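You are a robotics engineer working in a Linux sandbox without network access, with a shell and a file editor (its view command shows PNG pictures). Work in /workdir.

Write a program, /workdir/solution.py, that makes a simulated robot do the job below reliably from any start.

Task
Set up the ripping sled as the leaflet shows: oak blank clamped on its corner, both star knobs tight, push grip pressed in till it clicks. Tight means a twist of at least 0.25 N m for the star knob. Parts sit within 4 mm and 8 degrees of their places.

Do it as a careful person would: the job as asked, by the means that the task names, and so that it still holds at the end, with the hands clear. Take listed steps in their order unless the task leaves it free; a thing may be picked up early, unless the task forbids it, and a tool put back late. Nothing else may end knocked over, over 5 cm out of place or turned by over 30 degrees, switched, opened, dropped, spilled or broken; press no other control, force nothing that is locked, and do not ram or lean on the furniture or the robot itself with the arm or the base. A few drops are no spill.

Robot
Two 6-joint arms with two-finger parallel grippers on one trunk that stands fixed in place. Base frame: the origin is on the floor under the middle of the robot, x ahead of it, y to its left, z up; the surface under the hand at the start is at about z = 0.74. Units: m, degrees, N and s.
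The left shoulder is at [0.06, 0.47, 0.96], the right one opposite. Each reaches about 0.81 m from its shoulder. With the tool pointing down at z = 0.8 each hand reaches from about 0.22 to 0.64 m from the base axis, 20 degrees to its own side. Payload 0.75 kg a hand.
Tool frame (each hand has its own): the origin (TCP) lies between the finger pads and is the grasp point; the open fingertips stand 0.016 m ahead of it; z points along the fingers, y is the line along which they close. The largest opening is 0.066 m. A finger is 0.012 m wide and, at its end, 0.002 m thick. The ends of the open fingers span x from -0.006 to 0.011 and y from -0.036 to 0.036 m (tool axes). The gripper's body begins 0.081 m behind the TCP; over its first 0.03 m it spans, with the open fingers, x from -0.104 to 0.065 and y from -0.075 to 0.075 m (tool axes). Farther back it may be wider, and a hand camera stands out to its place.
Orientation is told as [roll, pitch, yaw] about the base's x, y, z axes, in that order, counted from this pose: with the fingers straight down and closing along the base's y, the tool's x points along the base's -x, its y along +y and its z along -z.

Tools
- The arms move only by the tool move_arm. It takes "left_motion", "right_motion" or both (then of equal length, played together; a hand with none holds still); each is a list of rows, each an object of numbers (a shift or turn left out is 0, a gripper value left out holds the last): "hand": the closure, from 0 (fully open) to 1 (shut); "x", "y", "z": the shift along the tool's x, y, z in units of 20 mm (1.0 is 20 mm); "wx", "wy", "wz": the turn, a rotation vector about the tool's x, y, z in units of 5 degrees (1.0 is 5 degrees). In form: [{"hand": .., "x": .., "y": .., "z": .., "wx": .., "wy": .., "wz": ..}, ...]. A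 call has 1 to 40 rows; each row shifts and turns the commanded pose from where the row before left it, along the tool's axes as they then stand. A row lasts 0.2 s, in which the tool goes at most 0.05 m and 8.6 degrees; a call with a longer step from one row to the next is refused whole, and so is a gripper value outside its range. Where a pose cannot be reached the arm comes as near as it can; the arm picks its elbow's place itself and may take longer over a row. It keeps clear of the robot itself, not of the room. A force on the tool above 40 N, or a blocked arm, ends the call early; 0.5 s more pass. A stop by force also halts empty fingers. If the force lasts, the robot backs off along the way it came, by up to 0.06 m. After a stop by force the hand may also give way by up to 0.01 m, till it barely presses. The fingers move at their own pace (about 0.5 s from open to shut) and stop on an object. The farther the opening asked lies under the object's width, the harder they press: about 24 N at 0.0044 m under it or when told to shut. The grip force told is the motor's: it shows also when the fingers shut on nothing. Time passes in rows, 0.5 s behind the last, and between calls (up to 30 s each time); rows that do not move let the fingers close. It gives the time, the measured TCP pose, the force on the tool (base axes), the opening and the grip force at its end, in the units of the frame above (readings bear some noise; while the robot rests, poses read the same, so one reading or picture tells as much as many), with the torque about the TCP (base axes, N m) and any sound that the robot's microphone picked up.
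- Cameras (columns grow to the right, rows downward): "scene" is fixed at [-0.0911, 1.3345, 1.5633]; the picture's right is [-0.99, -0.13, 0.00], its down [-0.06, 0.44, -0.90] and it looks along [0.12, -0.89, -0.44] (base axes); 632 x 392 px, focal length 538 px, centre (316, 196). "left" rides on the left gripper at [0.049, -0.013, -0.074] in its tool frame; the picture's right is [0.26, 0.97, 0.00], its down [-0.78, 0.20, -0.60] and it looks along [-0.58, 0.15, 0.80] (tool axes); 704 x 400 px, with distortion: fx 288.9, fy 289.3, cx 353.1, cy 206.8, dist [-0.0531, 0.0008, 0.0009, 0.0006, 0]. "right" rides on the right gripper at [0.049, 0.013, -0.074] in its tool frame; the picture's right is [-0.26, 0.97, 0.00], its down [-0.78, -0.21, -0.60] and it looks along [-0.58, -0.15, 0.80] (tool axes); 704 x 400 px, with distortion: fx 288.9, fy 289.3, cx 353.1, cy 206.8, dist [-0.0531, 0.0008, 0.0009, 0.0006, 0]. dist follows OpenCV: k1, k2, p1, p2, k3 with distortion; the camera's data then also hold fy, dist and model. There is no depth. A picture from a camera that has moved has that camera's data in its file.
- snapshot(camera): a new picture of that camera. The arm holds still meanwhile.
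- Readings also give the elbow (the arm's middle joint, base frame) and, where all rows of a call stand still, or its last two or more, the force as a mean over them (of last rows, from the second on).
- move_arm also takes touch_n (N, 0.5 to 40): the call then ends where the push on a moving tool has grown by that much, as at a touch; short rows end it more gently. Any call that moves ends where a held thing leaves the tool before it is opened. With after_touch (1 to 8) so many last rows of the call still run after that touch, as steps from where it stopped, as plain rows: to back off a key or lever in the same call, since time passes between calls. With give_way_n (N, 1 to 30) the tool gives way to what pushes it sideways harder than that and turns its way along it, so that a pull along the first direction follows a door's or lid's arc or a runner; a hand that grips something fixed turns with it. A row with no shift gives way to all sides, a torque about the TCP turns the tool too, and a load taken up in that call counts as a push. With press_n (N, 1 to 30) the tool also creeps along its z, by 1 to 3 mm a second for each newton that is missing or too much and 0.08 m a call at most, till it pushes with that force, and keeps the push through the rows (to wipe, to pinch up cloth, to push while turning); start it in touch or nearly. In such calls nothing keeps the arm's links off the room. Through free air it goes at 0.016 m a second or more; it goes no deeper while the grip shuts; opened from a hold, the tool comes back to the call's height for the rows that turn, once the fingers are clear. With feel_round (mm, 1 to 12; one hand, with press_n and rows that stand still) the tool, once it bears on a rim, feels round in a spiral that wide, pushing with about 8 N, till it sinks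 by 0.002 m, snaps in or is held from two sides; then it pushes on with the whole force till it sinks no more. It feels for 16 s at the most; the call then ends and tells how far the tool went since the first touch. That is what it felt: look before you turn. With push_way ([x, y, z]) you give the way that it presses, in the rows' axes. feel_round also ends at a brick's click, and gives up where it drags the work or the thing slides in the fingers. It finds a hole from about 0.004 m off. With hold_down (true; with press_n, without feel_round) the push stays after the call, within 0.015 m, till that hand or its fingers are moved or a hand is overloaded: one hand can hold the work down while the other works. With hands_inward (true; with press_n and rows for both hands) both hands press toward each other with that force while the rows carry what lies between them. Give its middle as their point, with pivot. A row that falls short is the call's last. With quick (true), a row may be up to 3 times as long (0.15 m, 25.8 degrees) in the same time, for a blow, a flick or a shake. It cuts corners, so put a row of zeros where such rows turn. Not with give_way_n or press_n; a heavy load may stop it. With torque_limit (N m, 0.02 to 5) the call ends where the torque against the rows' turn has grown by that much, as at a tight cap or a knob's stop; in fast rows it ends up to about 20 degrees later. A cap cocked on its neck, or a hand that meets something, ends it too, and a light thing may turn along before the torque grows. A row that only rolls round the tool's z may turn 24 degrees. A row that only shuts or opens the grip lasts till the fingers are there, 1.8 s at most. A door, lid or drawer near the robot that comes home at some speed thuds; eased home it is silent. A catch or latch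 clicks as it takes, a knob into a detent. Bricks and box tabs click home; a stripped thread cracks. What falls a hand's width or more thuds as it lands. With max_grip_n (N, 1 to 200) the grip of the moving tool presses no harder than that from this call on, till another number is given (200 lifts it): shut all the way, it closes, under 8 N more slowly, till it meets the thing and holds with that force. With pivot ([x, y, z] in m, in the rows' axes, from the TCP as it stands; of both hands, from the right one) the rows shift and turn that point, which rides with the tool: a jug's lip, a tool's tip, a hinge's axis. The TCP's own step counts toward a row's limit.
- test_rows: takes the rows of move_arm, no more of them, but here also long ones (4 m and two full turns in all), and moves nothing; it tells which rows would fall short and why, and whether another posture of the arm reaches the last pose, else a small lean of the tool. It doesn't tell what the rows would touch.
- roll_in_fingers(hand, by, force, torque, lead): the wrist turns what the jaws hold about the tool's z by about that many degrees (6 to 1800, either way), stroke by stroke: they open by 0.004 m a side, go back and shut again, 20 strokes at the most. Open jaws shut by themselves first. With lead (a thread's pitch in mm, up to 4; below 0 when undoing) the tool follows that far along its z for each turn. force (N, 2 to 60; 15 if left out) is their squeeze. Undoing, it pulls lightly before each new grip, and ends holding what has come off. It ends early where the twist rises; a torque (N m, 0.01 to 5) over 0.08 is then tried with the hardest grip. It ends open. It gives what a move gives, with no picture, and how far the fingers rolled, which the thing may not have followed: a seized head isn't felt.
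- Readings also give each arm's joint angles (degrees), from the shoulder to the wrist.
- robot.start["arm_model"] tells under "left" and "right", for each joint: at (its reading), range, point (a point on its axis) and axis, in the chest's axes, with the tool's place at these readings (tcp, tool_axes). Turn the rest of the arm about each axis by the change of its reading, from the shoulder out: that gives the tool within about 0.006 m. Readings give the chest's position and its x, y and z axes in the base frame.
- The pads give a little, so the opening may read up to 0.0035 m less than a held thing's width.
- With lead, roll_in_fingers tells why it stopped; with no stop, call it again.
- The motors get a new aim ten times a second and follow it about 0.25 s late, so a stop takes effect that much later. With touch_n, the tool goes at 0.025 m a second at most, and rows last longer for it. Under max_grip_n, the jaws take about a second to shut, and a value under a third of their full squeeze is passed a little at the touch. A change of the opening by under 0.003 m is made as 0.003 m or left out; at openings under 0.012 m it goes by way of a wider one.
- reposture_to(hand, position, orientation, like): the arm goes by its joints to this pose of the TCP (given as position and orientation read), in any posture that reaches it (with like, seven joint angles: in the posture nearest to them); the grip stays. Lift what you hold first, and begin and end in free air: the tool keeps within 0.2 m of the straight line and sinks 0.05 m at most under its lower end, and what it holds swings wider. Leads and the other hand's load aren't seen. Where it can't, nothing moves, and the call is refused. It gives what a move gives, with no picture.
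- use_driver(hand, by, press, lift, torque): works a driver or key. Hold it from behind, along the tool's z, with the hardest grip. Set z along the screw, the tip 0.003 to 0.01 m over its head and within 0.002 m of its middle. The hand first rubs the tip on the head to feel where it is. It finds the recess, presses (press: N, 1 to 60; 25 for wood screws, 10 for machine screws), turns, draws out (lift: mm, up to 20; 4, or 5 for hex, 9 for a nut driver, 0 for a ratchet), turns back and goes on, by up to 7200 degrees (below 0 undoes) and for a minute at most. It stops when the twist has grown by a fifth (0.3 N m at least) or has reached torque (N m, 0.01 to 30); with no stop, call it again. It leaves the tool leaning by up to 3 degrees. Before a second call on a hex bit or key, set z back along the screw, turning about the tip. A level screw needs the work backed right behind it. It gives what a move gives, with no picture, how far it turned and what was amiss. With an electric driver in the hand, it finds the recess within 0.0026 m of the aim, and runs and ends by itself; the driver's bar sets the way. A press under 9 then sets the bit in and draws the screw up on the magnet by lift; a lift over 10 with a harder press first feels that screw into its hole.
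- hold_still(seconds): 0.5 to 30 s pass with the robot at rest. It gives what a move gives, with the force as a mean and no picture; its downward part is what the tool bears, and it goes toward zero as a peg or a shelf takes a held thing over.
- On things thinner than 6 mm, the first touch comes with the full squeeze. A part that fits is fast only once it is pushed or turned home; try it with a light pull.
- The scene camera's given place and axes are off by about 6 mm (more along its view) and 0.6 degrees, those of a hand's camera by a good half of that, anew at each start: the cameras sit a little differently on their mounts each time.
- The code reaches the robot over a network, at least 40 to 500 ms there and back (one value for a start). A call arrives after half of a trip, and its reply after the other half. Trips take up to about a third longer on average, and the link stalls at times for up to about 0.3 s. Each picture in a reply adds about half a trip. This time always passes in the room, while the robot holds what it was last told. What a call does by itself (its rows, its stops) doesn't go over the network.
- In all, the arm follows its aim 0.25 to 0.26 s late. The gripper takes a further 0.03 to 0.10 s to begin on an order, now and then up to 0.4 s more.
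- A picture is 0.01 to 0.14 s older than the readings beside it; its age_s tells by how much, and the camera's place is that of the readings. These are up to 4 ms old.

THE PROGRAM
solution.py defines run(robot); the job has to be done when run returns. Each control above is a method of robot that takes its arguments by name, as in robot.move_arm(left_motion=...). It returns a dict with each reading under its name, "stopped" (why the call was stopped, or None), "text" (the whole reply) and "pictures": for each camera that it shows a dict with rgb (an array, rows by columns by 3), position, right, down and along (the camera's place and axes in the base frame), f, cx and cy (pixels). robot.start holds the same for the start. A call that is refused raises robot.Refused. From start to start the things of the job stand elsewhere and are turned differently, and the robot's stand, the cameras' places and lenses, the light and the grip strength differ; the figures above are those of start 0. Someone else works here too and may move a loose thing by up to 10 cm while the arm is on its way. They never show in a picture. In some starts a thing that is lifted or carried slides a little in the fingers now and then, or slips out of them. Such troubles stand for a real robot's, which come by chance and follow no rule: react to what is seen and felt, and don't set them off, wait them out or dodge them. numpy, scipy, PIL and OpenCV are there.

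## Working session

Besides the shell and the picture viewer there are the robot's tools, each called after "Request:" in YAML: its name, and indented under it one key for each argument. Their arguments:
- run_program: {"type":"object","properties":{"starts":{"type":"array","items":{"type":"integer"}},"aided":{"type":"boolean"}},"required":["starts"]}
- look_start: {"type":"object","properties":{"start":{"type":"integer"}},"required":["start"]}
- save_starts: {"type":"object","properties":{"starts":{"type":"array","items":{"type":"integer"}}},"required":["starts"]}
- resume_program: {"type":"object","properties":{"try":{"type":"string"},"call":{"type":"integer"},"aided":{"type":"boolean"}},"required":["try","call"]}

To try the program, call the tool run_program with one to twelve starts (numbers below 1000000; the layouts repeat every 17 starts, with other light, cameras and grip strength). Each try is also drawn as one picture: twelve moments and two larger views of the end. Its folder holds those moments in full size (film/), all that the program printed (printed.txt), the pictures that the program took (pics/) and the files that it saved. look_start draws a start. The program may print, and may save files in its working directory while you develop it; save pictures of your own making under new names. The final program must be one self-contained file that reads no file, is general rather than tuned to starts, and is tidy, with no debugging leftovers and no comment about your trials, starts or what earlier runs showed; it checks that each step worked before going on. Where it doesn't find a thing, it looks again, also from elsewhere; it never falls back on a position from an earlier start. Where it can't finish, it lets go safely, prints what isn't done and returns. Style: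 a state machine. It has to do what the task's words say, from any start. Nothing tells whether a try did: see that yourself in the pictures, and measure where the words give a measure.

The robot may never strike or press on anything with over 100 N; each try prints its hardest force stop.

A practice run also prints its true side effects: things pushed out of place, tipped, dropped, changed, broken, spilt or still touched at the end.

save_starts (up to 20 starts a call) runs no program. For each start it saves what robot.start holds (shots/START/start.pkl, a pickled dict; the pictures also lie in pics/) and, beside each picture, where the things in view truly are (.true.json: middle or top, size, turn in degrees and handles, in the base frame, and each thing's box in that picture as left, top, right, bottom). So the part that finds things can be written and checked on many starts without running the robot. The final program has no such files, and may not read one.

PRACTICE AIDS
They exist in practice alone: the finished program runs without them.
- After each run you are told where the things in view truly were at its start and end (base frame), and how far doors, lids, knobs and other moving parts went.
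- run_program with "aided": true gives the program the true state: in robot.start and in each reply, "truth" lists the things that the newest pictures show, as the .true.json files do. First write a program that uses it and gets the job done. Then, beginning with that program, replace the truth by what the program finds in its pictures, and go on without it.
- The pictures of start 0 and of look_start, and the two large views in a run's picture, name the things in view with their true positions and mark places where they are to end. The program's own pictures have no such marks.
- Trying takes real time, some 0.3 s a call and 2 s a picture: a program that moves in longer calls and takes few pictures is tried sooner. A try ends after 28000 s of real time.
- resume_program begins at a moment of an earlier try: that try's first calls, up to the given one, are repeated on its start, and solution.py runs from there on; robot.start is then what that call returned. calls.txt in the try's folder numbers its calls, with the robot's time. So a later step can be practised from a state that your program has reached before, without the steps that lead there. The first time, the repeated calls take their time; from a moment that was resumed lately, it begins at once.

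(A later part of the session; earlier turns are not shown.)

View /workdir/v/a.png

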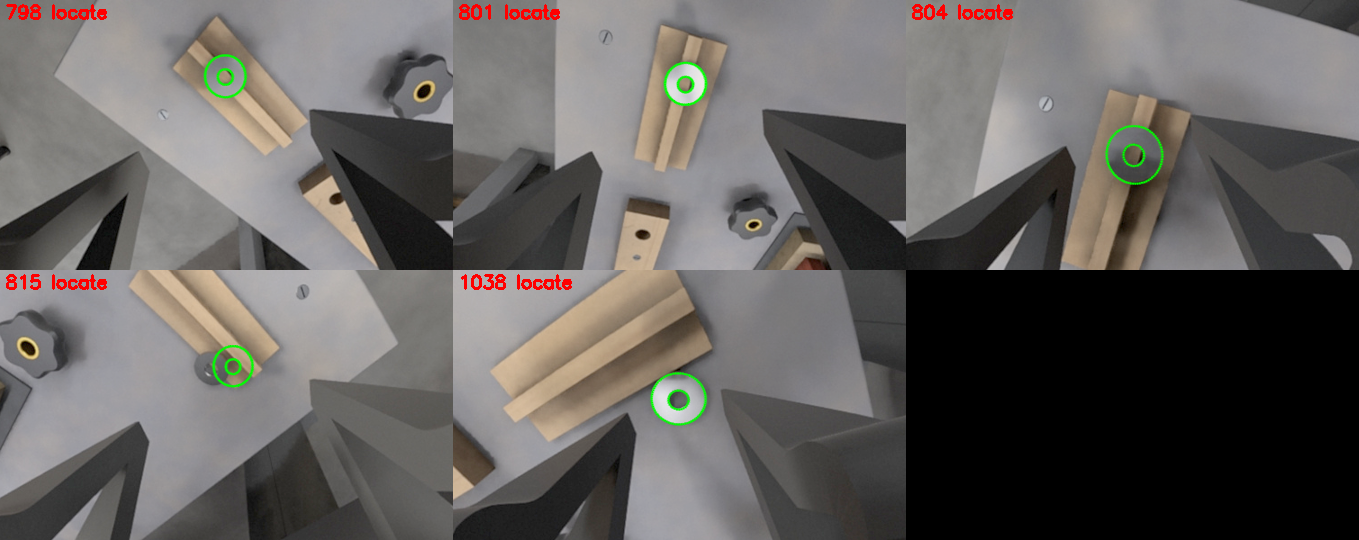

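```bash
cd /workdir && wc -l src/*.py && cat src/j_rig.py
```

```text
   106 src/a_geom.py
   139 src/b_shape.py
   176 src/c_view.py
    55 src/d_hand.py
   180 src/e_parts.py
   369 src/f_arm.py
   121 src/g_space.py
   312 src/h_find.py
   397 src/i_plan.py
   437 src/j_rig.py
   287 src/k_hands.py
   277 src/l_job.py
    43 src/z_dev.py
  2899 total
from i_plan import *


# ---------------------------------------------------------------- the robot at the table

TABLE = 0.74
LOOK = unit([0, -0.42, 1])
# Views for the left arm: the spot from a middle, the camera's distance, and the tool's swing, tilt and roll.
SLED_VIEWS = [(0, 0, 0.3, 0, 0, 0), (0, 0, 0.24, 30, 15, -60), (0, 0, 0.24, -30, 15, 60), (0, 0, 0.22, 0, 35, 0),
              (0, 0, 0.27, 0, 10, 100)]
TABLE_VIEWS = [(-0.18, 0.04, 0.32, 0, 0, -45), (-0.22, 0.2, 0.32, 0, -20, -20), (-0.17, 0.33, 0.32, 0, -10, 10),
               (0, 0.3, 0.32, 0, 0, 60), (0.02, 0.36, 0.32, 0, 25, 0), (0.18, 0.36, 0.32, 0, 15, 0),
               (0.18, 0.2, 0.32, 30, 15, -30), (0.17, 0, 0.32, 0, 20, -30)]
CLOSE_VIEWS = [(0, 0, 0.18, 0, 15, -60), (0, 0, 0.18, 0, 15, 50)]
NEAR_VIEWS = [(0, 0, 0.3, 0, 0, -70), (0, 0, 0.27, 0, 10, 0), (0, 0, 0.3, 0, 0, 70)]


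class Lost(Trouble):
    """A thing that isn't where it was thought to be."""

    def __init__(self, thing):
        super().__init__(f"the {thing.kind.name} isn't where it was")
        self.thing = thing


def upright(turn):
    """The tool's turn with its tilt taken out."""
    axis = np.cross(turn[:, 2], -UP)
    return rot(unit(axis) * math.atan2(norm(axis), -turn[2, 2])) @ turn


class Rig:
    """Both arms and what they know of the table: how they get about, and how they look at things."""

    def __init__(self, robot):
        self.link = Link(robot)
        self.arms = self.link.arms
        self.table, self.gauge, self.sled, self.things, self.missing = TABLE, None, None, [], []
        self.clutter = np.full(Space.X.shape, 0.18, np.float32)
        self.bare = np.zeros(Space.X.shape, bool)
        self.remap()

    # ------------------------------------------------------------ getting about

    def chart(self, but=(), extra=()):
        standing = [thing for thing in self.things if thing.carrier not in self.arms and thing not in but]
        return Space(self.table, self.clutter, self.bare, bodies(standing) + list(extra))

    def remap(self, *but):
        self.space = self.chart(but)

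    def other(self, arm):
        return self.arms[1 - self.arms.index(arm)]

    def load(self, arm):
        return next((thing for thing in self.things if thing.carrier is arm), None)

    def hull(self, arm):
        """Points all over the gripper and what it holds."""
        load = self.load(arm)
        return np.vstack([BODY_SKIN, *on_fingers(FINGER_SKIN, arm.width if load else OPEN)]
                         + ([apply(load.local, load.kind.cloud[::5])] if load else []))

    def travel(self, arm, goal, width=None):
        """Goes to these joint readings, over all that stands in the way."""
        points, ways = self.hull(arm), []
        if width is not None:
            arm.hand = 1 - width / OPEN
        for lifts in sorted(itertools.product((0, 4, 8, 14, 22), repeat=2), key=sum):
            corners = [arm.q] + [q - [0, lift * DEG, 0, 0, 0, 0] for q, lift in zip((arm.q, goal), lifts) if lift] + [goal]
            poses = arm.pose(np.vstack([np.linspace(a, b, 3 + int(np.abs(a - b).max() / 0.04))
                                        for a, b in zip(corners, corners[1:])]))
            height = (poses[:, 2, :3] @ points.T).min(1) + poses[:, 2, 3] - self.table
            clear = np.minimum(self.space.clear(poses, points), height - 0.06)
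            along = np.r_[0, np.cumsum(np.linalg.norm(np.diff(poses[:, :3] @ [0.08, 0, 0, 1], axis=0), axis=1))]
            need = np.minimum(np.minimum(clear[0] + 0.3 * along, clear[-1] + 0.3 * (along[-1] - along)), 0.03)
            ways.append(((clear - need).min() - sum(lifts) * 0.05 * MM, corners))
            if (clear - need).min() > -3 * MM:
                break
        if max(way[0] for way in ways) < -6 * MM: say("   tight travel", max(way[0] for way in ways) / MM)  #dev
        arm.move(*max(ways, key=lambda way: way[0])[1][1:])

    def park(self, arm):
        goal = arm.joints(frame(rot_z(-0.3 * arm.sign) @ DOWN, arm.shoulder + [0.27, 0.02 * arm.sign, 0.09]))[0]
        if np.abs(goal - arm.q).max() > 0.12:
            self.travel(arm, goal)

    def use(self, arm):
        """Readies one arm for work, and gets the other out of its way."""
        self.remap()
        self.park(self.other(arm))
        arm.sync()

    def vantage(self, arm, point, distance, turn):
        """Joint readings at which the camera looks at a point from about so far, the tool turned about like this."""
        options = np.array(list(itertools.product(range(-40, 41, 10), range(-30, 51, 10), (1, 1.2, 1.45, 1.75))))
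        outward = rot_z(heading(point - arm.shoulder))
        poses = np.tile(np.eye(4), (len(options), 1, 1))
        poses[:, :3, :3] = outward @ spin(1, -options[:, 1] * DEG) @ outward.T @ spin(2, options[:, 0] * DEG) @ turn
        ahead = arm.seat[:3, 3] + distance * options[:, 2:] * (arm.seat[:3, :3] @ LOOK)
        poses[:, :3, 3] = point - (poses[:, :3, :3] @ ahead[..., None])[..., 0]
        q, spare = arm.joints(poses)
        fine = (spare > 0.01) & (arm.room(q) > 8 * DEG) & (self.space.clear(poses, self.hull(arm)) > 0.018)
        cost = (((options - [0, 0, 1]) / [20, 10, 0.12]) ** 2).sum(1)
        return q[fine][cost[fine].argmin()] if fine.any() else None

    # ------------------------------------------------------------ looking

    def look(self, arm):
        picture = self.link.call("snapshot", camera=arm.side)["pictures"][arm.side]
        LOG["pics"].append(dict(n=LOG["count"], side=arm.side, q=arm.q, w=arm.width, cam=arm.camera(), seat=arm.seat, tool=arm.pose(), truth=self.link.reply.get("truth"), tag="", items=[], things=[(t.kind.name, t.pose) for t in self.things], jpg=cv2.imencode(".jpg", np.asarray(picture["rgb"])[..., ::-1], [cv2.IMWRITE_JPEG_QUALITY, 96, cv2.IMWRITE_JPEG_SAMPLING_FACTOR, cv2.IMWRITE_JPEG_SAMPLING_FACTOR_444])[1], meta={k: v for k, v in picture.items() if k != "rgb"}))  #dev
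        return Sight(arm, picture).mask()

    def tour(self, arm, middle, views, spin_by=0):
        """Takes these views round a point, as far as the arm can."""
        sights, side = [], -arm.sign
        for x, y, distance, swing, tilt, roll in views:
            point = middle + [x, side * y, 0]
            turn = rot_z(heading(point - arm.shoulder) + side * swing * DEG) @ rot_y(-tilt * DEG) @ DOWN
            q = self.vantage(arm, point, distance, turn @ rot_z(side * (roll + spin_by) * DEG))
            if q is not None:
                self.travel(arm, q, None if self.load(arm) else OPEN)
                sights.append(self.look(arm))
        return sights

    def view(self, arm, thing, turn):
        """Pictures of a resting thing from close by: of its middle, or of both ends of a long one."""
        sights, half = [], thing.kind.cloud[:, 1].max() * thing.pose[:3, 1] * 0.8
        for point in [thing.middle + half, thing.middle - half] if thing.kind is BLANK else [thing.middle]:
            q = self.vantage(arm, point, 0.165, upright(turn))
            if q is not None:
                self.travel(arm, q, OPEN)
                sights.insert(0, self.look(arm))
        sights = sights or self.tour(arm, thing.middle, NEAR_VIEWS[1:2])
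        if not sights:
            raise Trouble(f"there is no way to look at the {thing.kind.name}")
        return sights

    def assembly(self):
        """The sled and the parts that sit snugly in it, as one shape."""
        shape = Shape()
        shape.join(SLED.shape, np.eye(4), 1)
        for thing in self.things:
            if thing.snug:
                shape.join(thing.kind.shape, thing.local, 3)
        return shape

    def lock(self, sight, reach):
        """The sled's match in a picture, within so many millimetres of its place; None if it isn't plain to see."""
        cov, shape, pose = 4 * self.gauge.doubt(sight), self.assembly(), self.sled.pose
        others = bodies([thing for thing in self.things if not thing.snug], self.sled)
        others.append((GRIPPER, self.other(sight.arm).pose()))
        match = fit([(sight.view, sight.camera, others)], shape, pose, cov, (5, 3, 2, 1.2, 0.8, 0.8))
        if reach and match.count > 20 and (match.score < 0.64 or cov[3, 3] > DEG ** 2):
            wide = roam(sight, shape, pose, cov + spread(5, 5, 0, 0, 0, 3), others, reach)
            say("   roamed", match.score, "->", wide.score, wide.count, gap(pose, wide.pose) / U6)  #dev
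            match = wide if wide.merit > max(match.merit + 0.04, 0.56) and wide.count > 80 else match
        say("   sled", match.score, match.count, gap(pose, match.pose) / U6)  #dev
        return match if match.merit > 0.54 else None

    def fix(self, sight, reach=0):
        """Corrects the sled's place and the arm's errors by a picture; gives the sled's pose as that one shows it."""
        self.gauge.loosen(0.5 * MM, 0.2 * DEG)
        match = self.lock(sight, reach)
        if match is None:
            return None
        shown("fix", (SLED, match.pose))  #dev
        moved = gap(self.sled.pose, match.pose)
        if norm(moved[:2]) > 3 * MM or abs(moved[5]) > DEG:
            self.gauge.loosen(norm(moved[:2]), abs(moved[5]))
        seen = inv(sight.camera) @ match.pose
        self.gauge.learn([(sight.arm, sight.q, seen, match.info)])
        return sight.camera @ seen

    def regain(self, arm):
        """Finds the sled again from farther off."""
        for view in NEAR_VIEWS:
            for sight in self.tour(arm, self.sled.pose[:3, 3], [view]):
                if self.fix(sight, 42) is not None:
                    return self.remap()
                match = find_sled(sight, self.assembly(), self.table, spread(20, 20, 1, 0.3, 0.3, 8))
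                if match.score > 0.58 and match.count > 150:
                    self.gauge.move(match.pose)
                    self.fix(sight)
                    return self.remap()
        raise Trouble("the sled isn't to be seen")

    def refit(self, thing, sights):
        """A resting thing's match in pictures from close by, the newest first."""
        kind, others, widths = thing.kind, bodies(self.things, thing), (6, 4, 2, 1.2, 0.8)
        square = squared(kind, thing.pose, self.table)
        prior = thing.pose if square is None else square
        shifts = np.array([shift(x, y) for x in np.arange(-9, 10, 3) * MM for y in np.arange(-9, 10, 3) * MM])
        scores = scan(sights[0].view, kind.shape, inv(sights[0].camera) @ prior, inv(prior) @ shifts @ prior, 9)
        starts, match = [prior] + peaks(scores, shifts @ prior, 2, 4 * MM), NO_MATCH
        if square is not None:
            match = best(lay_over(kind, start, resting(kind, start, 3, 4, 0.5, 0.2), sights, others, widths) for start in starts)
        if kind.leans or match.score < 0.66:
            askew = best(lay_over(kind, start, resting(kind, start, 3, 4, 3, 6), sights, others, widths)
                         for start in starts + [thing.pose])
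            sunk = apply(askew.pose, kind.cloud)[:, 2].min() < self.table - 1.2 * MM
            say("   askew", match.score, askew.score, gap(prior, askew.pose) / U6)  #dev
            match = askew if askew.merit > match.merit + (0.1 if sunk else 0.04) else match
        say("   locate", kind.name, match.score, match.sureness, match.count, gap(prior, match.pose) / U6)  #dev
        return match

    def locate(self, thing, sights):
        """Sets a resting thing's pose by pictures from close by, the newest first."""
        match = self.refit(thing, sights)
        shown("locate", (thing.kind, match.pose))  #dev
        newest = lay_over(thing.kind, match.pose, spread(1, 1, 1, 1, 1, 1), sights[:1], bodies(self.things, thing), (1.2, 0.8))
        if match.sureness < 0.38 or newest.count > 30 and newest.score < 0.3:
            raise Lost(thing)
        thing.place(match.pose, thing.carrier)

    def behold(self, thing, sight):
        """Sets a held thing's pose in the fingers by a picture."""
        kind, others, prior = thing.kind, bodies(self.things, thing), thing.pose
        pad = inv(thing.local) @ shift(*PAD)
        cov = adjoint(pad) @ spread(1.2, 0.6, 1.2, 2, 5, 2) @ adjoint(pad).T
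        slides = np.array([pad @ frame(rot_y(a * DEG), mm(x, 0, z)) @ inv(pad)
                           for a in range(-36, 37, 6) for x in range(-12, 13, 3) for z in range(-9, 13, 3)])
        scores = scan(sight.view, kind.shape, inv(sight.camera) @ prior, slides, 11, 100)
        stayed, *slid = [lay_over(kind, prior @ slide, cov, [sight], others, (6, 4, 2, 1.2, 0.8, 0.8))
                         for slide in [np.eye(4)] + peaks(scores, slides, 3, 4 * MM)]
        least = np.clip(0.58, stayed.score + 0.1, stayed.score + 0.17)
        match = best([stayed] + [match for match in slid if match.score > least and match.evidence > stayed.evidence + 10])
        say("   behold" if match is stayed else "   SLID", kind.name, match.score, match.count, gap(prior @ pad, match.pose @ pad) / U6, [round(m.score, 2) for m in [stayed] + slid])  #dev
        shown("behold", (kind, match.pose))  #dev
        if match.merit > 0.42:
            thing.place(match.pose, thing.carrier)

    def witness(self, thing, goal):
        """Sets a long held thing's pose by the other hand's picture of its end and the sled, which it hides from its own."""
        holder, arm, reach = thing.carrier, self.other(thing.carrier), thing.kind.cloud[:, 1].max()
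        end = min(apply(goal, [(0, reach, 0), (0, -reach, 0)]), key=lambda point: norm(point - arm.shoulder))
        hand = [(GRIPPER, holder.pose())]
        self.space = self.chart(extra=hand + [(thing.kind.shape, thing.pose)])
        arm.sync()
        for sight in self.tour(arm, end, [(0, 0, 0.18, 0, 0, -45)]):
            sled = self.fix(sight, 21)
            if sled is None:
                self.regain(arm)
                break
            match = best(lay_over(thing.kind, thing.pose @ shift(y=y), spread(2, 3, 2, 1.5, 2, 1.5), [sight],
                                  bodies(self.things, thing) + hand, (6, 4, 2, 1.2, 0.8, 0.8)) for y in mm(0, -5, 5, -10, 10))
            say("   witness", match.score, match.count, gap(thing.pose, match.pose) / U6, "z", (match.pose - thing.pose)[:3, 3] / MM)  #dev
            shown("witness", (thing.kind, match.pose))  #dev
            if match.merit > 0.5:
                thing.place(self.sled.pose @ inv(sled) @ match.pose, holder)
        self.remap()

    def observe(self, thing, seated):
        """Looks at a held part and its seat, which is given in the sled's frame; gives the seat as the hand will find it."""
        sight, sled = self.look(thing.carrier), None
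        self.behold(thing, sight)
        if thing.kind is BLANK:
            self.witness(thing, self.sled.pose @ seated)
        else:
            sled = self.fix(sight, 9)
        return (self.sled.pose if sled is None else sled) @ seated

    def is_seated(self, arm, thing, seated):
        """Looks at a part that was let go in its seat, which is given in the sled's frame, and notes where it truly is."""
        self.use(arm)
        kind, sights = thing.kind, self.view(arm, thing, arm.pose()[:3, :3])
        if self.fix(sights[0], 21) is None:
            self.regain(arm)
        fell = norm(gap(self.sled.pose @ seated, thing.pose)[:3]) > 12 * MM
        for again in (True,) if fell else (False, True):
            sights = sights + self.tour(arm, thing.middle, CLOSE_VIEWS) if again else sights
            goal, others = self.sled.pose @ seated, bodies(self.things, thing)
            snug = lay_over(kind, goal, resting(kind, goal, 0.7, 2, 0.3, 0.5), sights, others, (3, 2, 1.2, 0.8))
            free = best(lay_over(kind, start, spread(2, 2, 2, 4, 4, 4), sights, others, (6, 4, 2, 1.2, 0.8))
                        for start in (goal, thing.pose, shift(z=8 * MM) @ goal))
            say("   SEATED?", kind.name, snug.score, snug.count, gap(goal, snug.pose) / U6, "free", free.score, gap(goal, free.pose) / U6)  #dev
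            shown("seated", (kind, (snug if snug.merit > free.merit - 0.1 else free).pose))  #dev
            for match in (snug, free):
                off = gap(goal, match.pose)
                if match.merit > max(0.42, free.merit - 0.1) and norm(off[:3]) < 3.2 * MM and norm(off[3:]) < 7 * DEG:
                    thing.place(match.pose, self.gauge, kind in (VEE, STOP, GRIP, POST, BLANK))
                    return True
            if free.merit > (0.45 if again else max(0.58, snug.merit + 0.22)):
                thing.place(free.pose)
                return False
        raise Lost(thing)

    # ------------------------------------------------------------ looking round

    def overview(self, arm):
        """A picture that shows the sled, and the sled's pose in it."""
        for x, y in ((0.48, 0), (0.45, 0.15), (0.45, -0.15), (0.6, 0), (0.35, 0)):
            for sight in self.tour(arm, np.array([x, y, self.table]), [(0, 0, 0.39, 0, 0, -45)]):
                match = find_sled(sight, SLED.shape, self.table, spread(20, 20, 15, 4, 4, 8))
                if match.score > 0.66 and match.count > 250:
                    return sight, match.pose
        raise Trouble("the sled isn't to be seen")

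    def calibrate(self):
        """Finds the sled, and from views of it, how far the arms and their cameras are from their readings."""
        sightings, taken = [], []
        for arm in self.arms:
            self.use(arm)
            first, pose = self.overview(arm)
            if arm is self.arms[0]:
                level = frame(rot_z(heading(pose[:3, 0])), [*pose[:2, 3], self.table]) @ SLED.rests[0]
                self.gauge = Gauge(self.arms, level)
                self.sled = Thing(SLED, level, self.gauge)
                self.things = [self.sled]
                self.clutter[np.hypot(Space.X - level[0, 3], Space.Y - level[1, 3]) < 0.33] = 0.1
                self.remap()
            sights = [first] + self.tour(arm, self.sled.pose[:3, 3], SLED_VIEWS)
            arm.seat, score = find_mount([sight.unmask().view for sight in sights[:3]], arm.width, arm.seat)
            say("mount", arm.side, score)  #dev
            count = 0
            for sight in sights:
                match = self.lock(sight.mask(), 42)
                if match and match.score > 0.68 and match.count > 60:
                    sightings.append((arm, sight.q, inv(sight.camera) @ match.pose, match.info))
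                    self.gauge.learn(sightings, afresh=True)
                    count += 1
            if count < 3 or score < 0.55:
                raise Trouble(f"the {arm.side} camera couldn't be set by the sled")
            taken += sights + self.tour(arm, self.sled.pose[:3, 3], TABLE_VIEWS)
        for sight in taken:
            match = self.lock(sight, 0) if all(sight.q is not q for _, q, _, _ in sightings) else None
            if match and match.score > 0.72 and match.count > 150:
                sightings.append((sight.arm, sight.q, inv(sight.camera) @ match.pose, match.info))
        self.gauge.learn(sightings, afresh=True)
        self.gauge.anchor()
        self.table = (self.sled.pose @ inv(SLED.rests[0]))[2, 3]
        say("errors", [arm.errors[5:11] / DEG for arm in self.arms], "sled", self.sled.pose[:3, 3] / MM)  #dev
        return taken

    def lacking(self, kind):
        return kind.count - sum(thing.kind is kind for thing in self.things)

    def take_stock(self, sights):
        """Adds the things that these pictures show on the table and that aren't known yet."""
        for kind in KINDS:
            seeds = seeds_for(kind, sights, self.table, self.things, self.lacking(kind))
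            self.things += find(kind, seeds, sights, self.things, self.lacking(kind))

    def map_table(self, sights):
        """Notes what else stands on the table, and the bare table among the kit."""
        heights, bare = carve(sights, self.table, self.things)
        self.clutter = heights * ~(footprints(self.things, self.table, 0.012) & (heights < 0.03))
        among = np.zeros(heights.shape, np.uint8)
        corners = np.argwhere(footprints(self.things, self.table, 0.008))[:, ::-1].astype(np.int32)
        cv2.fillConvexPoly(among, cv2.convexHull(corners), 1)
        self.bare = (bare | footprints(self.things[1:], self.table, 0.012)) & (cv2.dilate(among, np.ones((13, 13))) > 0)
        self.remap()

    def ground(self):
        """The table with the known things on it."""
        return Space(self.table, np.zeros_like(self.clutter), self.bare, bodies(self.things), True)

    def suspects(self, kind, spot, reach, sights):
        """The places within so far of a spot where the pictures hint at a thing of this kind, the likeliest first."""
        ground, turns, places = self.ground(), lies(kind), []
        tiles = [spot + [x, y, 0] for x, y in itertools.product(np.arange(-12, 13) * 0.1, repeat=2) if math.hypot(x, y) <= reach]
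        away = cv2.distanceTransform(np.uint8(~self.bare), cv2.DIST_L2, 3) * Space.CELL
        guesses = [fallen(kind, turns, tile, 48 * MM, sights, ground, False) for tile in tiles
                   if PLATFORM[0] < tile[0] < 0.86 and abs(tile[1]) < 0.8 and away[Space.cells(tile)] < 0.22]
        poses = peaks(*map(np.concatenate, zip(*guesses)), 50, 8 * MM) if guesses else []

        def promise(match):
            middle = apply(match.pose, kind.middle)
            return match.sureness - 0.3 * min(norm(middle - spot), 0.3) - 0.1 * (self.clutter[Space.cells(middle)] > 0.04)

        for match in sorted(likeliest(kind, poses, 7, sights, ground, self.things), key=promise, reverse=True):
            middle = apply(match.pose, kind.middle)
            if match.sureness > 0.34 and all(norm(middle - place) > 0.025 for place in places):
                say("   suspect", match.sureness, middle / MM, "lying", kind.lying(match.pose))  #dev
                places.append(middle)
        return places

    def miss(self, thing):
        """Takes a thing off the map and puts it on the list of those to look for."""
        thing.place(thing.pose)
        self.things.remove(thing)
        self.missing.append(thing)

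    def recheck(self, spot, sights):
        """Misses the loose parts near a spot that aren't in their places in these pictures."""
        for thing in [thing for thing in self.things if thing.kind.pinches and not thing.carrier]:
            if norm(thing.middle - spot) < 0.06 + thing.kind.radius:
                match = lay_over(thing.kind, thing.pose, resting(thing.kind, thing.pose, 3, 5, 1.5, 3), sights,
                                 bodies(self.things, thing), (6, 4, 2, 1.2, 0.8))
                say("   recheck", thing.kind.name, match.sureness, match.count)  #dev
                if match.count > 150 and match.sureness < 0.33:
                    self.miss(thing)

    def examine(self, kind, spot, reach, least):
        """Looks from close by for a thing of this kind within so far of a spot, however it lies; tells if it is there."""
        arm = min(self.arms, key=lambda arm: norm(arm.shoulder - spot))
        self.use(arm)
        sights = self.tour(arm, spot, [(0, 0, 0.15 + kind.radius, 0, 10, roll) for roll in (-75, 0, 75)])
        self.recheck(spot, sights)
        match = pick_out(kind, spot, reach, sights, self.ground(), self.things)
        say("   examined", match.sureness, match.merit, apply(match.pose, kind.middle) / MM, "lying", kind.lying(match.pose), "up", match.pose[2, :3])  #dev
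        if sights: shown("examine", (kind, match.pose))  #dev
        thing = Thing(kind, match.pose)
        if match.sureness < least + 0.08 * (self.clutter[Space.cells(thing.middle)] > 0.012):
            return False
        closer = self.refit(thing, sights)
        thing.place((closer if closer.merit > match.merit - 0.08 else match).pose)
        self.things.append(thing)
        self.clutter[footprints([thing], self.table, 0.015)] = 0
        return True

    def fill_gaps(self, sights):
        """Has a closer look where the survey's pictures hint at a part that is still lacking."""
        for kind in KINDS:
            places = self.suspects(kind, self.sled.pose[:3, 3], 1.2, sights) if kind.pinches and self.lacking(kind) else []
            for place in places[:3]:
                if self.lacking(kind):
                    self.examine(kind, place, 28 * MM, 0.5)

    def seek(self, kind, spot, rounds):
        """Looks for a missing thing round the spot where it was last, and then all over the table; less choosy each round."""
        sights, seen, least, sled = [], [], 0.46 - 0.025 * rounds, self.sled.pose[:3, 3]
        spot = np.r_[spot[:2], self.table]
        near, far = sorted(self.arms, key=lambda arm: norm(arm.shoulder - spot))
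        for arms, point, views, reach in (([near], spot, NEAR_VIEWS, 0.15), ([far], spot, NEAR_VIEWS, 0.45),
                                          ([near, far], sled, TABLE_VIEWS, 1.2)):
            for arm in arms:
                self.use(arm)
                sights += self.tour(arm, point, views, (0, 35, -35)[rounds % 3])
            places = [place for place in self.suspects(kind, spot, reach, sights)
                      if all(norm(place - other) > 0.025 for other in seen)][:4 if point is sled else 2]
            if any(self.examine(kind, place, 28 * MM, least) for place in places):
                return True
            if not seen and self.examine(kind, spot, 72 * MM, least):
                return True
            seen += places + [spot]
        return False
```

```bash
cd /workdir && cat src/k_hands.py
```

```text
from j_rig import *


# ---------------------------------------------------------------- handling

TIGHT = 0.25


class Hands(Rig):
    """The motions that the job is made of."""

    def opening(self, hold, tool, most):
        """The widest opening, up to so much over the part's width, at which the hand can come and go."""
        poses = np.array([shift(*hold.way_out(tool) * way) @ tool for way in mm(0, 10, 22, 35)])
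        widths = np.minimum(hold.width + np.arange(most, SLACK - MM, -4 * MM), OPEN)
        return max(widths, key=lambda width: min(self.space.gripper(poses, width).min(), 4 * MM))

    def approach(self, thing, hold, tool, sights=None):
        """Brings the open fingers to just short of a part, by a last look if there are earlier ones."""
        arm, around = hold.arm, self.chart([thing])
        whole, self.space = self.space, around
        width, out = self.opening(hold, tool, (12 if hold.shallow else 24) * MM), hold.way_out(tool)
        above = max((apply(thing.pose, thing.kind.cloud) - apply(tool, PAD)) @ UP) if out[2] == 1 else 0.02
        self.space = whole
        self.travel(arm, arm.joints(shift(*out * (above + 0.022)) @ tool)[0], width)
        arm.glide(shift(*out * 0.018) @ tool)
        self.space = around
        if sights:
            self.locate(thing, [self.look(arm)] + sights)
            tool = thing.pose @ hold.grasp
        arm.glide(shift(*out * (4 if hold.shallow else 1) * MM) @ tool, 0.006)
        return tool

    def take(self, thing, hold, insist):
        """Takes a thing up; tells False, with nothing touched, if the hold doesn't suit the way it turns out to lie."""
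        arm, planned = hold.arm, thing.pose @ hold.grasp
        self.use(arm)
        sights = self.view(arm, thing, planned[:3, :3])
        self.locate(thing, sights)
        tool = thing.pose @ hold.grasp
        before, now = strain(hold, self.chart([thing]), np.array([planned, tool]), Planner.LIFT)
        if now > before + 2 and not insist:
            return False
        tool = self.approach(thing, hold, tool, sights)
        arm.settle(tool, PAD, MM, 1.3 * MM, short=3 * MM * hold.shallow)
        if hold.shallow:
            arm.drop(arm.pose()[2, 3] - tool[2, 3] + 2 * MM)
            arm.bear(2, PAD)
        self.grasp(thing, hold)
        thing.place(self.in_fingers(thing, hold), arm)
        hold.width = hold.least
        self.lift(thing, hold, Planner.LIFT)
        return True

    def lift(self, thing, hold, height):
        """Lifts what the fingers hold; lets go again if that is too heavy to be the part."""
        arm, tool = hold.arm, hold.arm.pose()
        arm.glide(shift(z=height) @ tool)
        self.check_grip(thing, hold)
        if arm.slack()[1] < -2.25 * DEG:
            arm.glide(tool)
            thing.place(thing.pose)
            self.withdraw(hold)
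            raise Lost(thing)

    def grasp(self, thing, hold):
        arm = hold.arm
        arm.grip(0)
        say("   grip", arm.width / MM, "of", hold.least / MM, "tool moved", gap(thing.pose @ hold.grasp, arm.pose()) / U6)  #dev
        if not hold.least - 4.5 * MM < arm.width < hold.width + 4 * MM:
            self.withdraw(hold)
            raise Trouble(f"the fingers missed the {thing.kind.name}")

    def in_fingers(self, thing, hold):
        """A thing's pose once the fingers have squared it up between them."""
        pad = hold.arm.pose() @ shift(*PAD)
        off = gap(pad, thing.pose @ hold.grasp @ shift(*PAD)) * [1, 0, 1, 0, 1, 0]
        return pad @ nudge(off) @ inv(hold.shut @ shift(*PAD))

    def check_grip(self, thing, hold):
        if hold.arm.width < max(hold.width - 12 * MM, 4 * MM):
            raise Lost(thing)

    def release(self, hold):
        hold.arm.sync()
        hold.arm.grip(self.opening(hold, hold.arm.pose(), 12 * MM))

    def withdraw(self, hold):
        """Opens the fingers and takes them off the part."""
        self.release(hold)
        tool = hold.arm.pose()
        hold.arm.glide(shift(*hold.way_out(tool) * 0.035) @ tool, 0.01)
        self.remap()

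    def hover(self, thing, hold, pose):
        """Brings a held part high over a pose, and looks how it sits in the fingers."""
        arm = hold.arm
        q, spare = arm.joints(np.array([shift(z=z) @ pose @ inv(thing.local) for z in mm(55, 40, 20)]))
        self.travel(arm, q[np.argmax(np.r_[spare[:-1] > 6 * MM, True])])
        self.check_grip(thing, hold)
        sight = self.look(arm)
        self.behold(thing, sight)
        return sight

    def lower(self, thing, goal, floor):
        """Lowers a held part, steering it gently, till it is so high over its goal or bears on something; gives its height."""
        arm, aim = thing.carrier, apply(goal, thing.kind.middle)
        while thing.middle[2] > aim[2] + floor:
            before, askew = thing.middle, rotvec(goal[:3, :3] @ thing.pose[:3, :3].T)
            aside = unit((aim - before)[:2]) * np.clip(norm((aim - before)[:2]) - 0.7 * MM, 0, 1.2 * MM)
            turn = frame(rot(unit(askew) * np.clip(norm(askew) - 0.7 * DEG, 0, DEG)))
            down = min(4 * MM, before[2] - aim[2] - floor + 2 * MM)
            arm.follow([shift(*before + [*aside, -down]) @ turn @ shift(*-before) @ arm.pose()], 0.003)
            if thing.middle[2] > before[2] - MM:
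                arm.bear(4, thing.local[:3, 3])
            say("      lower", (thing.middle - aim) / MM, gap(goal, thing.pose)[3:] / DEG, arm.slack() / DEG)  #dev
            if thing.middle[2] > before[2] - MM:
                break
        return thing.middle[2] - aim[2]

    def set_down(self, thing, hold, target):
        """Puts a held thing on the table."""
        arm = hold.arm
        arm.glide(shift(z=6 * MM) @ target @ inv(thing.local), 0.008)
        arm.settle(shift(z=4 * MM) @ target @ inv(thing.local), PAD, 2 * MM, 3 * MM, 3)
        height = self.lower(thing, target, -3 * MM)
        say("   set down", gap(target, thing.pose) / U6)  #dev
        if height > 5 * MM:
            raise Trouble("the spot on the table isn't free")
        thing.place(shift(*(thing.middle - apply(target, thing.kind.middle))[:2]) @ target)
        self.withdraw(hold)

    def enter(self, thing, hold, seat, seated, aside):
        """Lines a held part up over its seat, which is given in the sled's frame, and starts it in; gives that in the room."""
        arm, goal, over = hold.arm, self.sled.pose @ seated, shift(*aside, seat.depth + 7 * MM)
        for _ in range(3):
            arm.glide(over @ goal @ inv(thing.local), 0.008)
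            self.check_grip(thing, hold)
            goal = self.observe(thing, seated)
            if norm(gap(over @ goal, thing.pose) / [1, 1, 2, 12, 12, 12]) < 6 * MM:
                break
        mouth = shift(*aside, seat.depth) @ goal
        arm.settle(mouth @ inv(thing.local), thing.local[:3, 3], 0.4 * MM, 1.5 * MM, 9, 3 * MM)
        arm.drop(thing.pose[2, 3] - mouth[2, 3] + 1.5 * MM)
        say("   entered", (thing.pose - mouth)[:3, 3] / MM)  #dev
        return shift(*aside) @ goal

    def insert(self, thing, hold, seat, seated, aside):
        """Puts a held part into its seat; tells whether it went far enough in to be let go."""
        arm, enough = hold.arm, min(seat.depth - 3.5 * MM, 6.5 * MM)
        goal = self.enter(thing, hold, seat, seated, aside)
        if self.lower(thing, goal, seat.ease - MM) > enough and thing.kind not in (WASHER, BLANK):
            arm.feel(8, 3)
            self.gauge.loosen(3 * MM, DEG)
            say("   felt", (thing.middle - apply(goal, thing.kind.middle)) / MM)  #dev
            self.lower(thing, shift(*(thing.pose - goal)[:2, 3]) @ goal, seat.ease - MM)
        self.check_grip(thing, hold)
        goal = self.observe(thing, seated)
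        off = thing.middle - apply(goal, thing.kind.middle)
        say("   IN" if off[2] < enough else "   NOT IN", off / MM, gap(goal, thing.pose)[3:] / DEG)  #dev
        if thing.kind is BLANK and off[2] < enough:
            arm.settle(goal @ inv(thing.local), thing.local[:3, 3], 1.2 * MM, 2 * MM, 4)
        self.park(self.other(arm))
        return off[2] < enough

    def start_thread(self, thing, hold, seat, seated, aside):
        """Sets a held knob on its stud and turns it with a light push; tells whether the thread has caught it."""
        arm, point = hold.arm, apply(thing.local, mm(0, 0, 18))
        goal = self.enter(thing, hold, seat, seated, aside)
        self.lower(thing, goal, seat.depth)
        arm.bear(3, point)
        say("   bears", (thing.pose - goal)[:3, 3] / MM)  #dev
        seat.turned = self.orbit(arm, point, 60 * DEG, 0.01, 3)
        say("   threaded", (thing.pose - goal)[:3, 3] / MM)  #dev
        if arm.is_held(point):
            return True
        self.orbit(arm, point, -seat.turned - 8 * DEG, 0.01)
        return False

    def push_home(self, thing, seat):
        """Presses on the top of a seated part with the shut fingertips till it clicks; tells whether it did."""
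        self.remap(thing)
        top, pushes = apply(self.sled.pose @ seat.pose, [0, 0, thing.kind.cloud[:, 2].max()]), []
        tips = mm((-1.3, 0, 16), (8.4, 0, 16))
        for arm, yaw, tilt in itertools.product(self.arms, circle(12), np.arange(-48, 49, 6) * DEG):
            turn = rot_z(heading(top - arm.shoulder) + yaw) @ rot_y(tilt) @ DOWN
            point = tips[(tips @ turn[2]).argmin()] if tilt else tips.mean(0)
            hold = Hold(arm, thing.kind, inv(thing.pose) @ frame(turn, top - turn @ point), 0.0, 0)
            hold.cost = strain(hold, self.space, thing.pose @ hold.grasp, 0.04) + 2 * abs(math.sin(yaw))
            pushes.append((hold, point))
        hold, point = min(pushes, key=lambda push: push[0].cost)
        if hold.cost == np.inf:
            raise Trouble(f"no hand can press on the {thing.kind.name}")
        arm = hold.arm
        self.use(arm)
        self.locate(thing, self.view(arm, thing, (thing.pose @ hold.grasp)[:3, :3]))
        tool = thing.pose @ hold.grasp
        self.travel(arm, arm.joints(shift(z=0.025) @ tool)[0], 0.0)
        arm.glide(shift(z=4 * MM) @ tool, 0.006)
        arm.settle(shift(z=3 * MM) @ tool, point, 0.8 * MM, 2 * MM)
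        arm.glide(shift(z=-MM) @ tool, 0.003)
        self.link.clicked = False
        for force in (4, 8, 13, 18, 24, 30, 34):
            arm.bear(force, point)
            off = apply(arm.pose(), point) - apply(tool, point)
            say("   push", force, off / MM, np.array(arm.readings["wrist_force"]))  #dev
            if self.link.clicked or norm(off[:2]) > 7 * MM:
                break
        arm.sync()
        arm.glide(shift(z=0.03) @ arm.pose())
        self.gauge.loosen(2 * MM, DEG)
        return self.link.clicked

    def orbit(self, arm, point, angle, pace, force=0, **options):
        """Turns the hand clockwise round the upright through a point of it; gives how far it went before any stop."""
        done = 0.0
        while abs(angle - done) > 3 * DEG:
            step = float(np.clip(angle - done, -65 * DEG, 65 * DEG))
            start, axis = arm.pose(), shift(*apply(arm.pose(), point))
            poses = [axis @ frame(rot_z(-a)) @ inv(axis) @ start for a in np.linspace(0, step, 8)[1:]]
            stopped = arm.follow(poses, pace, force, **options)
            went = -rotvec(arm.pose()[:3, :3] @ start[:3, :3].T)[2]
            say("      orbit", went / DEG, (apply(arm.pose(), point) - axis[:3, 3]) / MM, arm.slack() / DEG, "twist", self.twist(arm, point), stopped and self.link.reply["stopped"][:90])  #dev
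            done += went
            if stopped or abs(went) < abs(step) / 2 or self.twist(arm, point) > 1.3 * TIGHT:
                break
        return done

    def twist(self, arm, point):
        """The torque against a clockwise turn round the upright through a point of the tool."""
        lever = arm.pose()[:3, :3] @ point
        return float(arm.readings["ft_torque"][2] - np.cross(lever, arm.readings["wrist_force"])[2])

    def spot_knob(self, thing, sights, rise):
        """Sets the place of a knob on its stud by pictures, given how sure its height is; tells whether it is there."""
        pose = thing.pose
        starts = [pose @ frame(rot_z(a)) for a in np.arange(0, 60, 15) * DEG]
        match = best(lay_over(KNOB, start, resting(KNOB, start, 2, 10, rise, 0.5), sights, bodies(self.things, thing),
                              (6, 4, 2, 1.2, 0.8)) for start in starts)
        say("   knob", match.score, match.count, gap(pose, match.pose)[:3] / MM)  #dev
        shown("knob", (KNOB, match.pose))  #dev
        if match.merit > 0.42:
            thing.place(frame(pose[:3, :3], match.pose[:3, 3]), self.gauge)
        return match.merit > 0.42

    def regrip(self, thing, hold, seated):
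        """Takes a knob on its stud anew, which is given in the sled's frame; gives the knob's axis as a point of the tool."""
        arm, pose = hold.arm, self.sled.pose @ seated
        pose[:2, 3] = thing.pose[:2, 3]
        tool, axis = pose @ hold.grasp, shift(*pose[:3, 3])
        thing.place(pose, self.gauge)
        back = rotvec(tool[:3, :3] @ arm.pose()[:3, :3].T)[2] % (2 * math.pi)
        off = gap(axis @ frame(rot_z(back)) @ inv(axis) @ arm.pose(), tool)
        near = norm(off[:3]) < 6 * MM and norm(off[3:]) < 6 * DEG and back < 270 * DEG
        if near:
            arm.follow([axis @ frame(rot_z(a - back)) @ inv(axis) @ tool for a in np.linspace(0, back, 25)[1:]], 0.03)
        if not near or not self.spot_knob(thing, [self.look(arm)], 0.8):
            self.leave()
            self.use(arm)
            sights = self.view(arm, thing, tool[:3, :3])
            if self.fix(sights[0], 21) is None:
                self.regain(arm)
            thing.place(self.sled.pose @ seated, self.gauge)
            if not (self.spot_knob(thing, sights, 0.8) or self.spot_knob(thing, self.tour(arm, thing.middle, CLOSE_VIEWS), 3)):
                raise Lost(thing)
            self.approach(thing, hold, thing.pose @ hold.grasp)
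            self.spot_knob(thing, [self.look(arm)], 0.8)
        arm.settle(thing.pose @ hold.grasp, PAD, MM, 1.5 * MM, 4)
        self.grasp(thing, hold)
        return apply(inv(arm.pose()), apply(self.in_fingers(thing, hold), mm(0, 0, 18)))

    def tighten(self, arm, point):
        """Turns a knob on by small steps, bearing down so that the sled stays; gives how far, and the most twist held."""
        arm.bear(8, point)
        turned, twists, held = 0.0, [0.0], 0.0
        while len(twists) < 15 and held < 2 * TIGHT:
            turned += self.orbit(arm, point, 3.5 * DEG, 0.005, 8)
            twists.append(self.twist(arm, point))
            held = max(held, min(twists[-2:]))
        return turned, held

    def leave(self):
        """Lifts both hands clear of whatever they are close to."""
        self.remap()
        for arm in self.arms:
            if self.space.gripper(arm.pose(), arm.width) < 12 * MM:
                arm.glide(shift(z=0.035) @ arm.pose(), 0.01)
```

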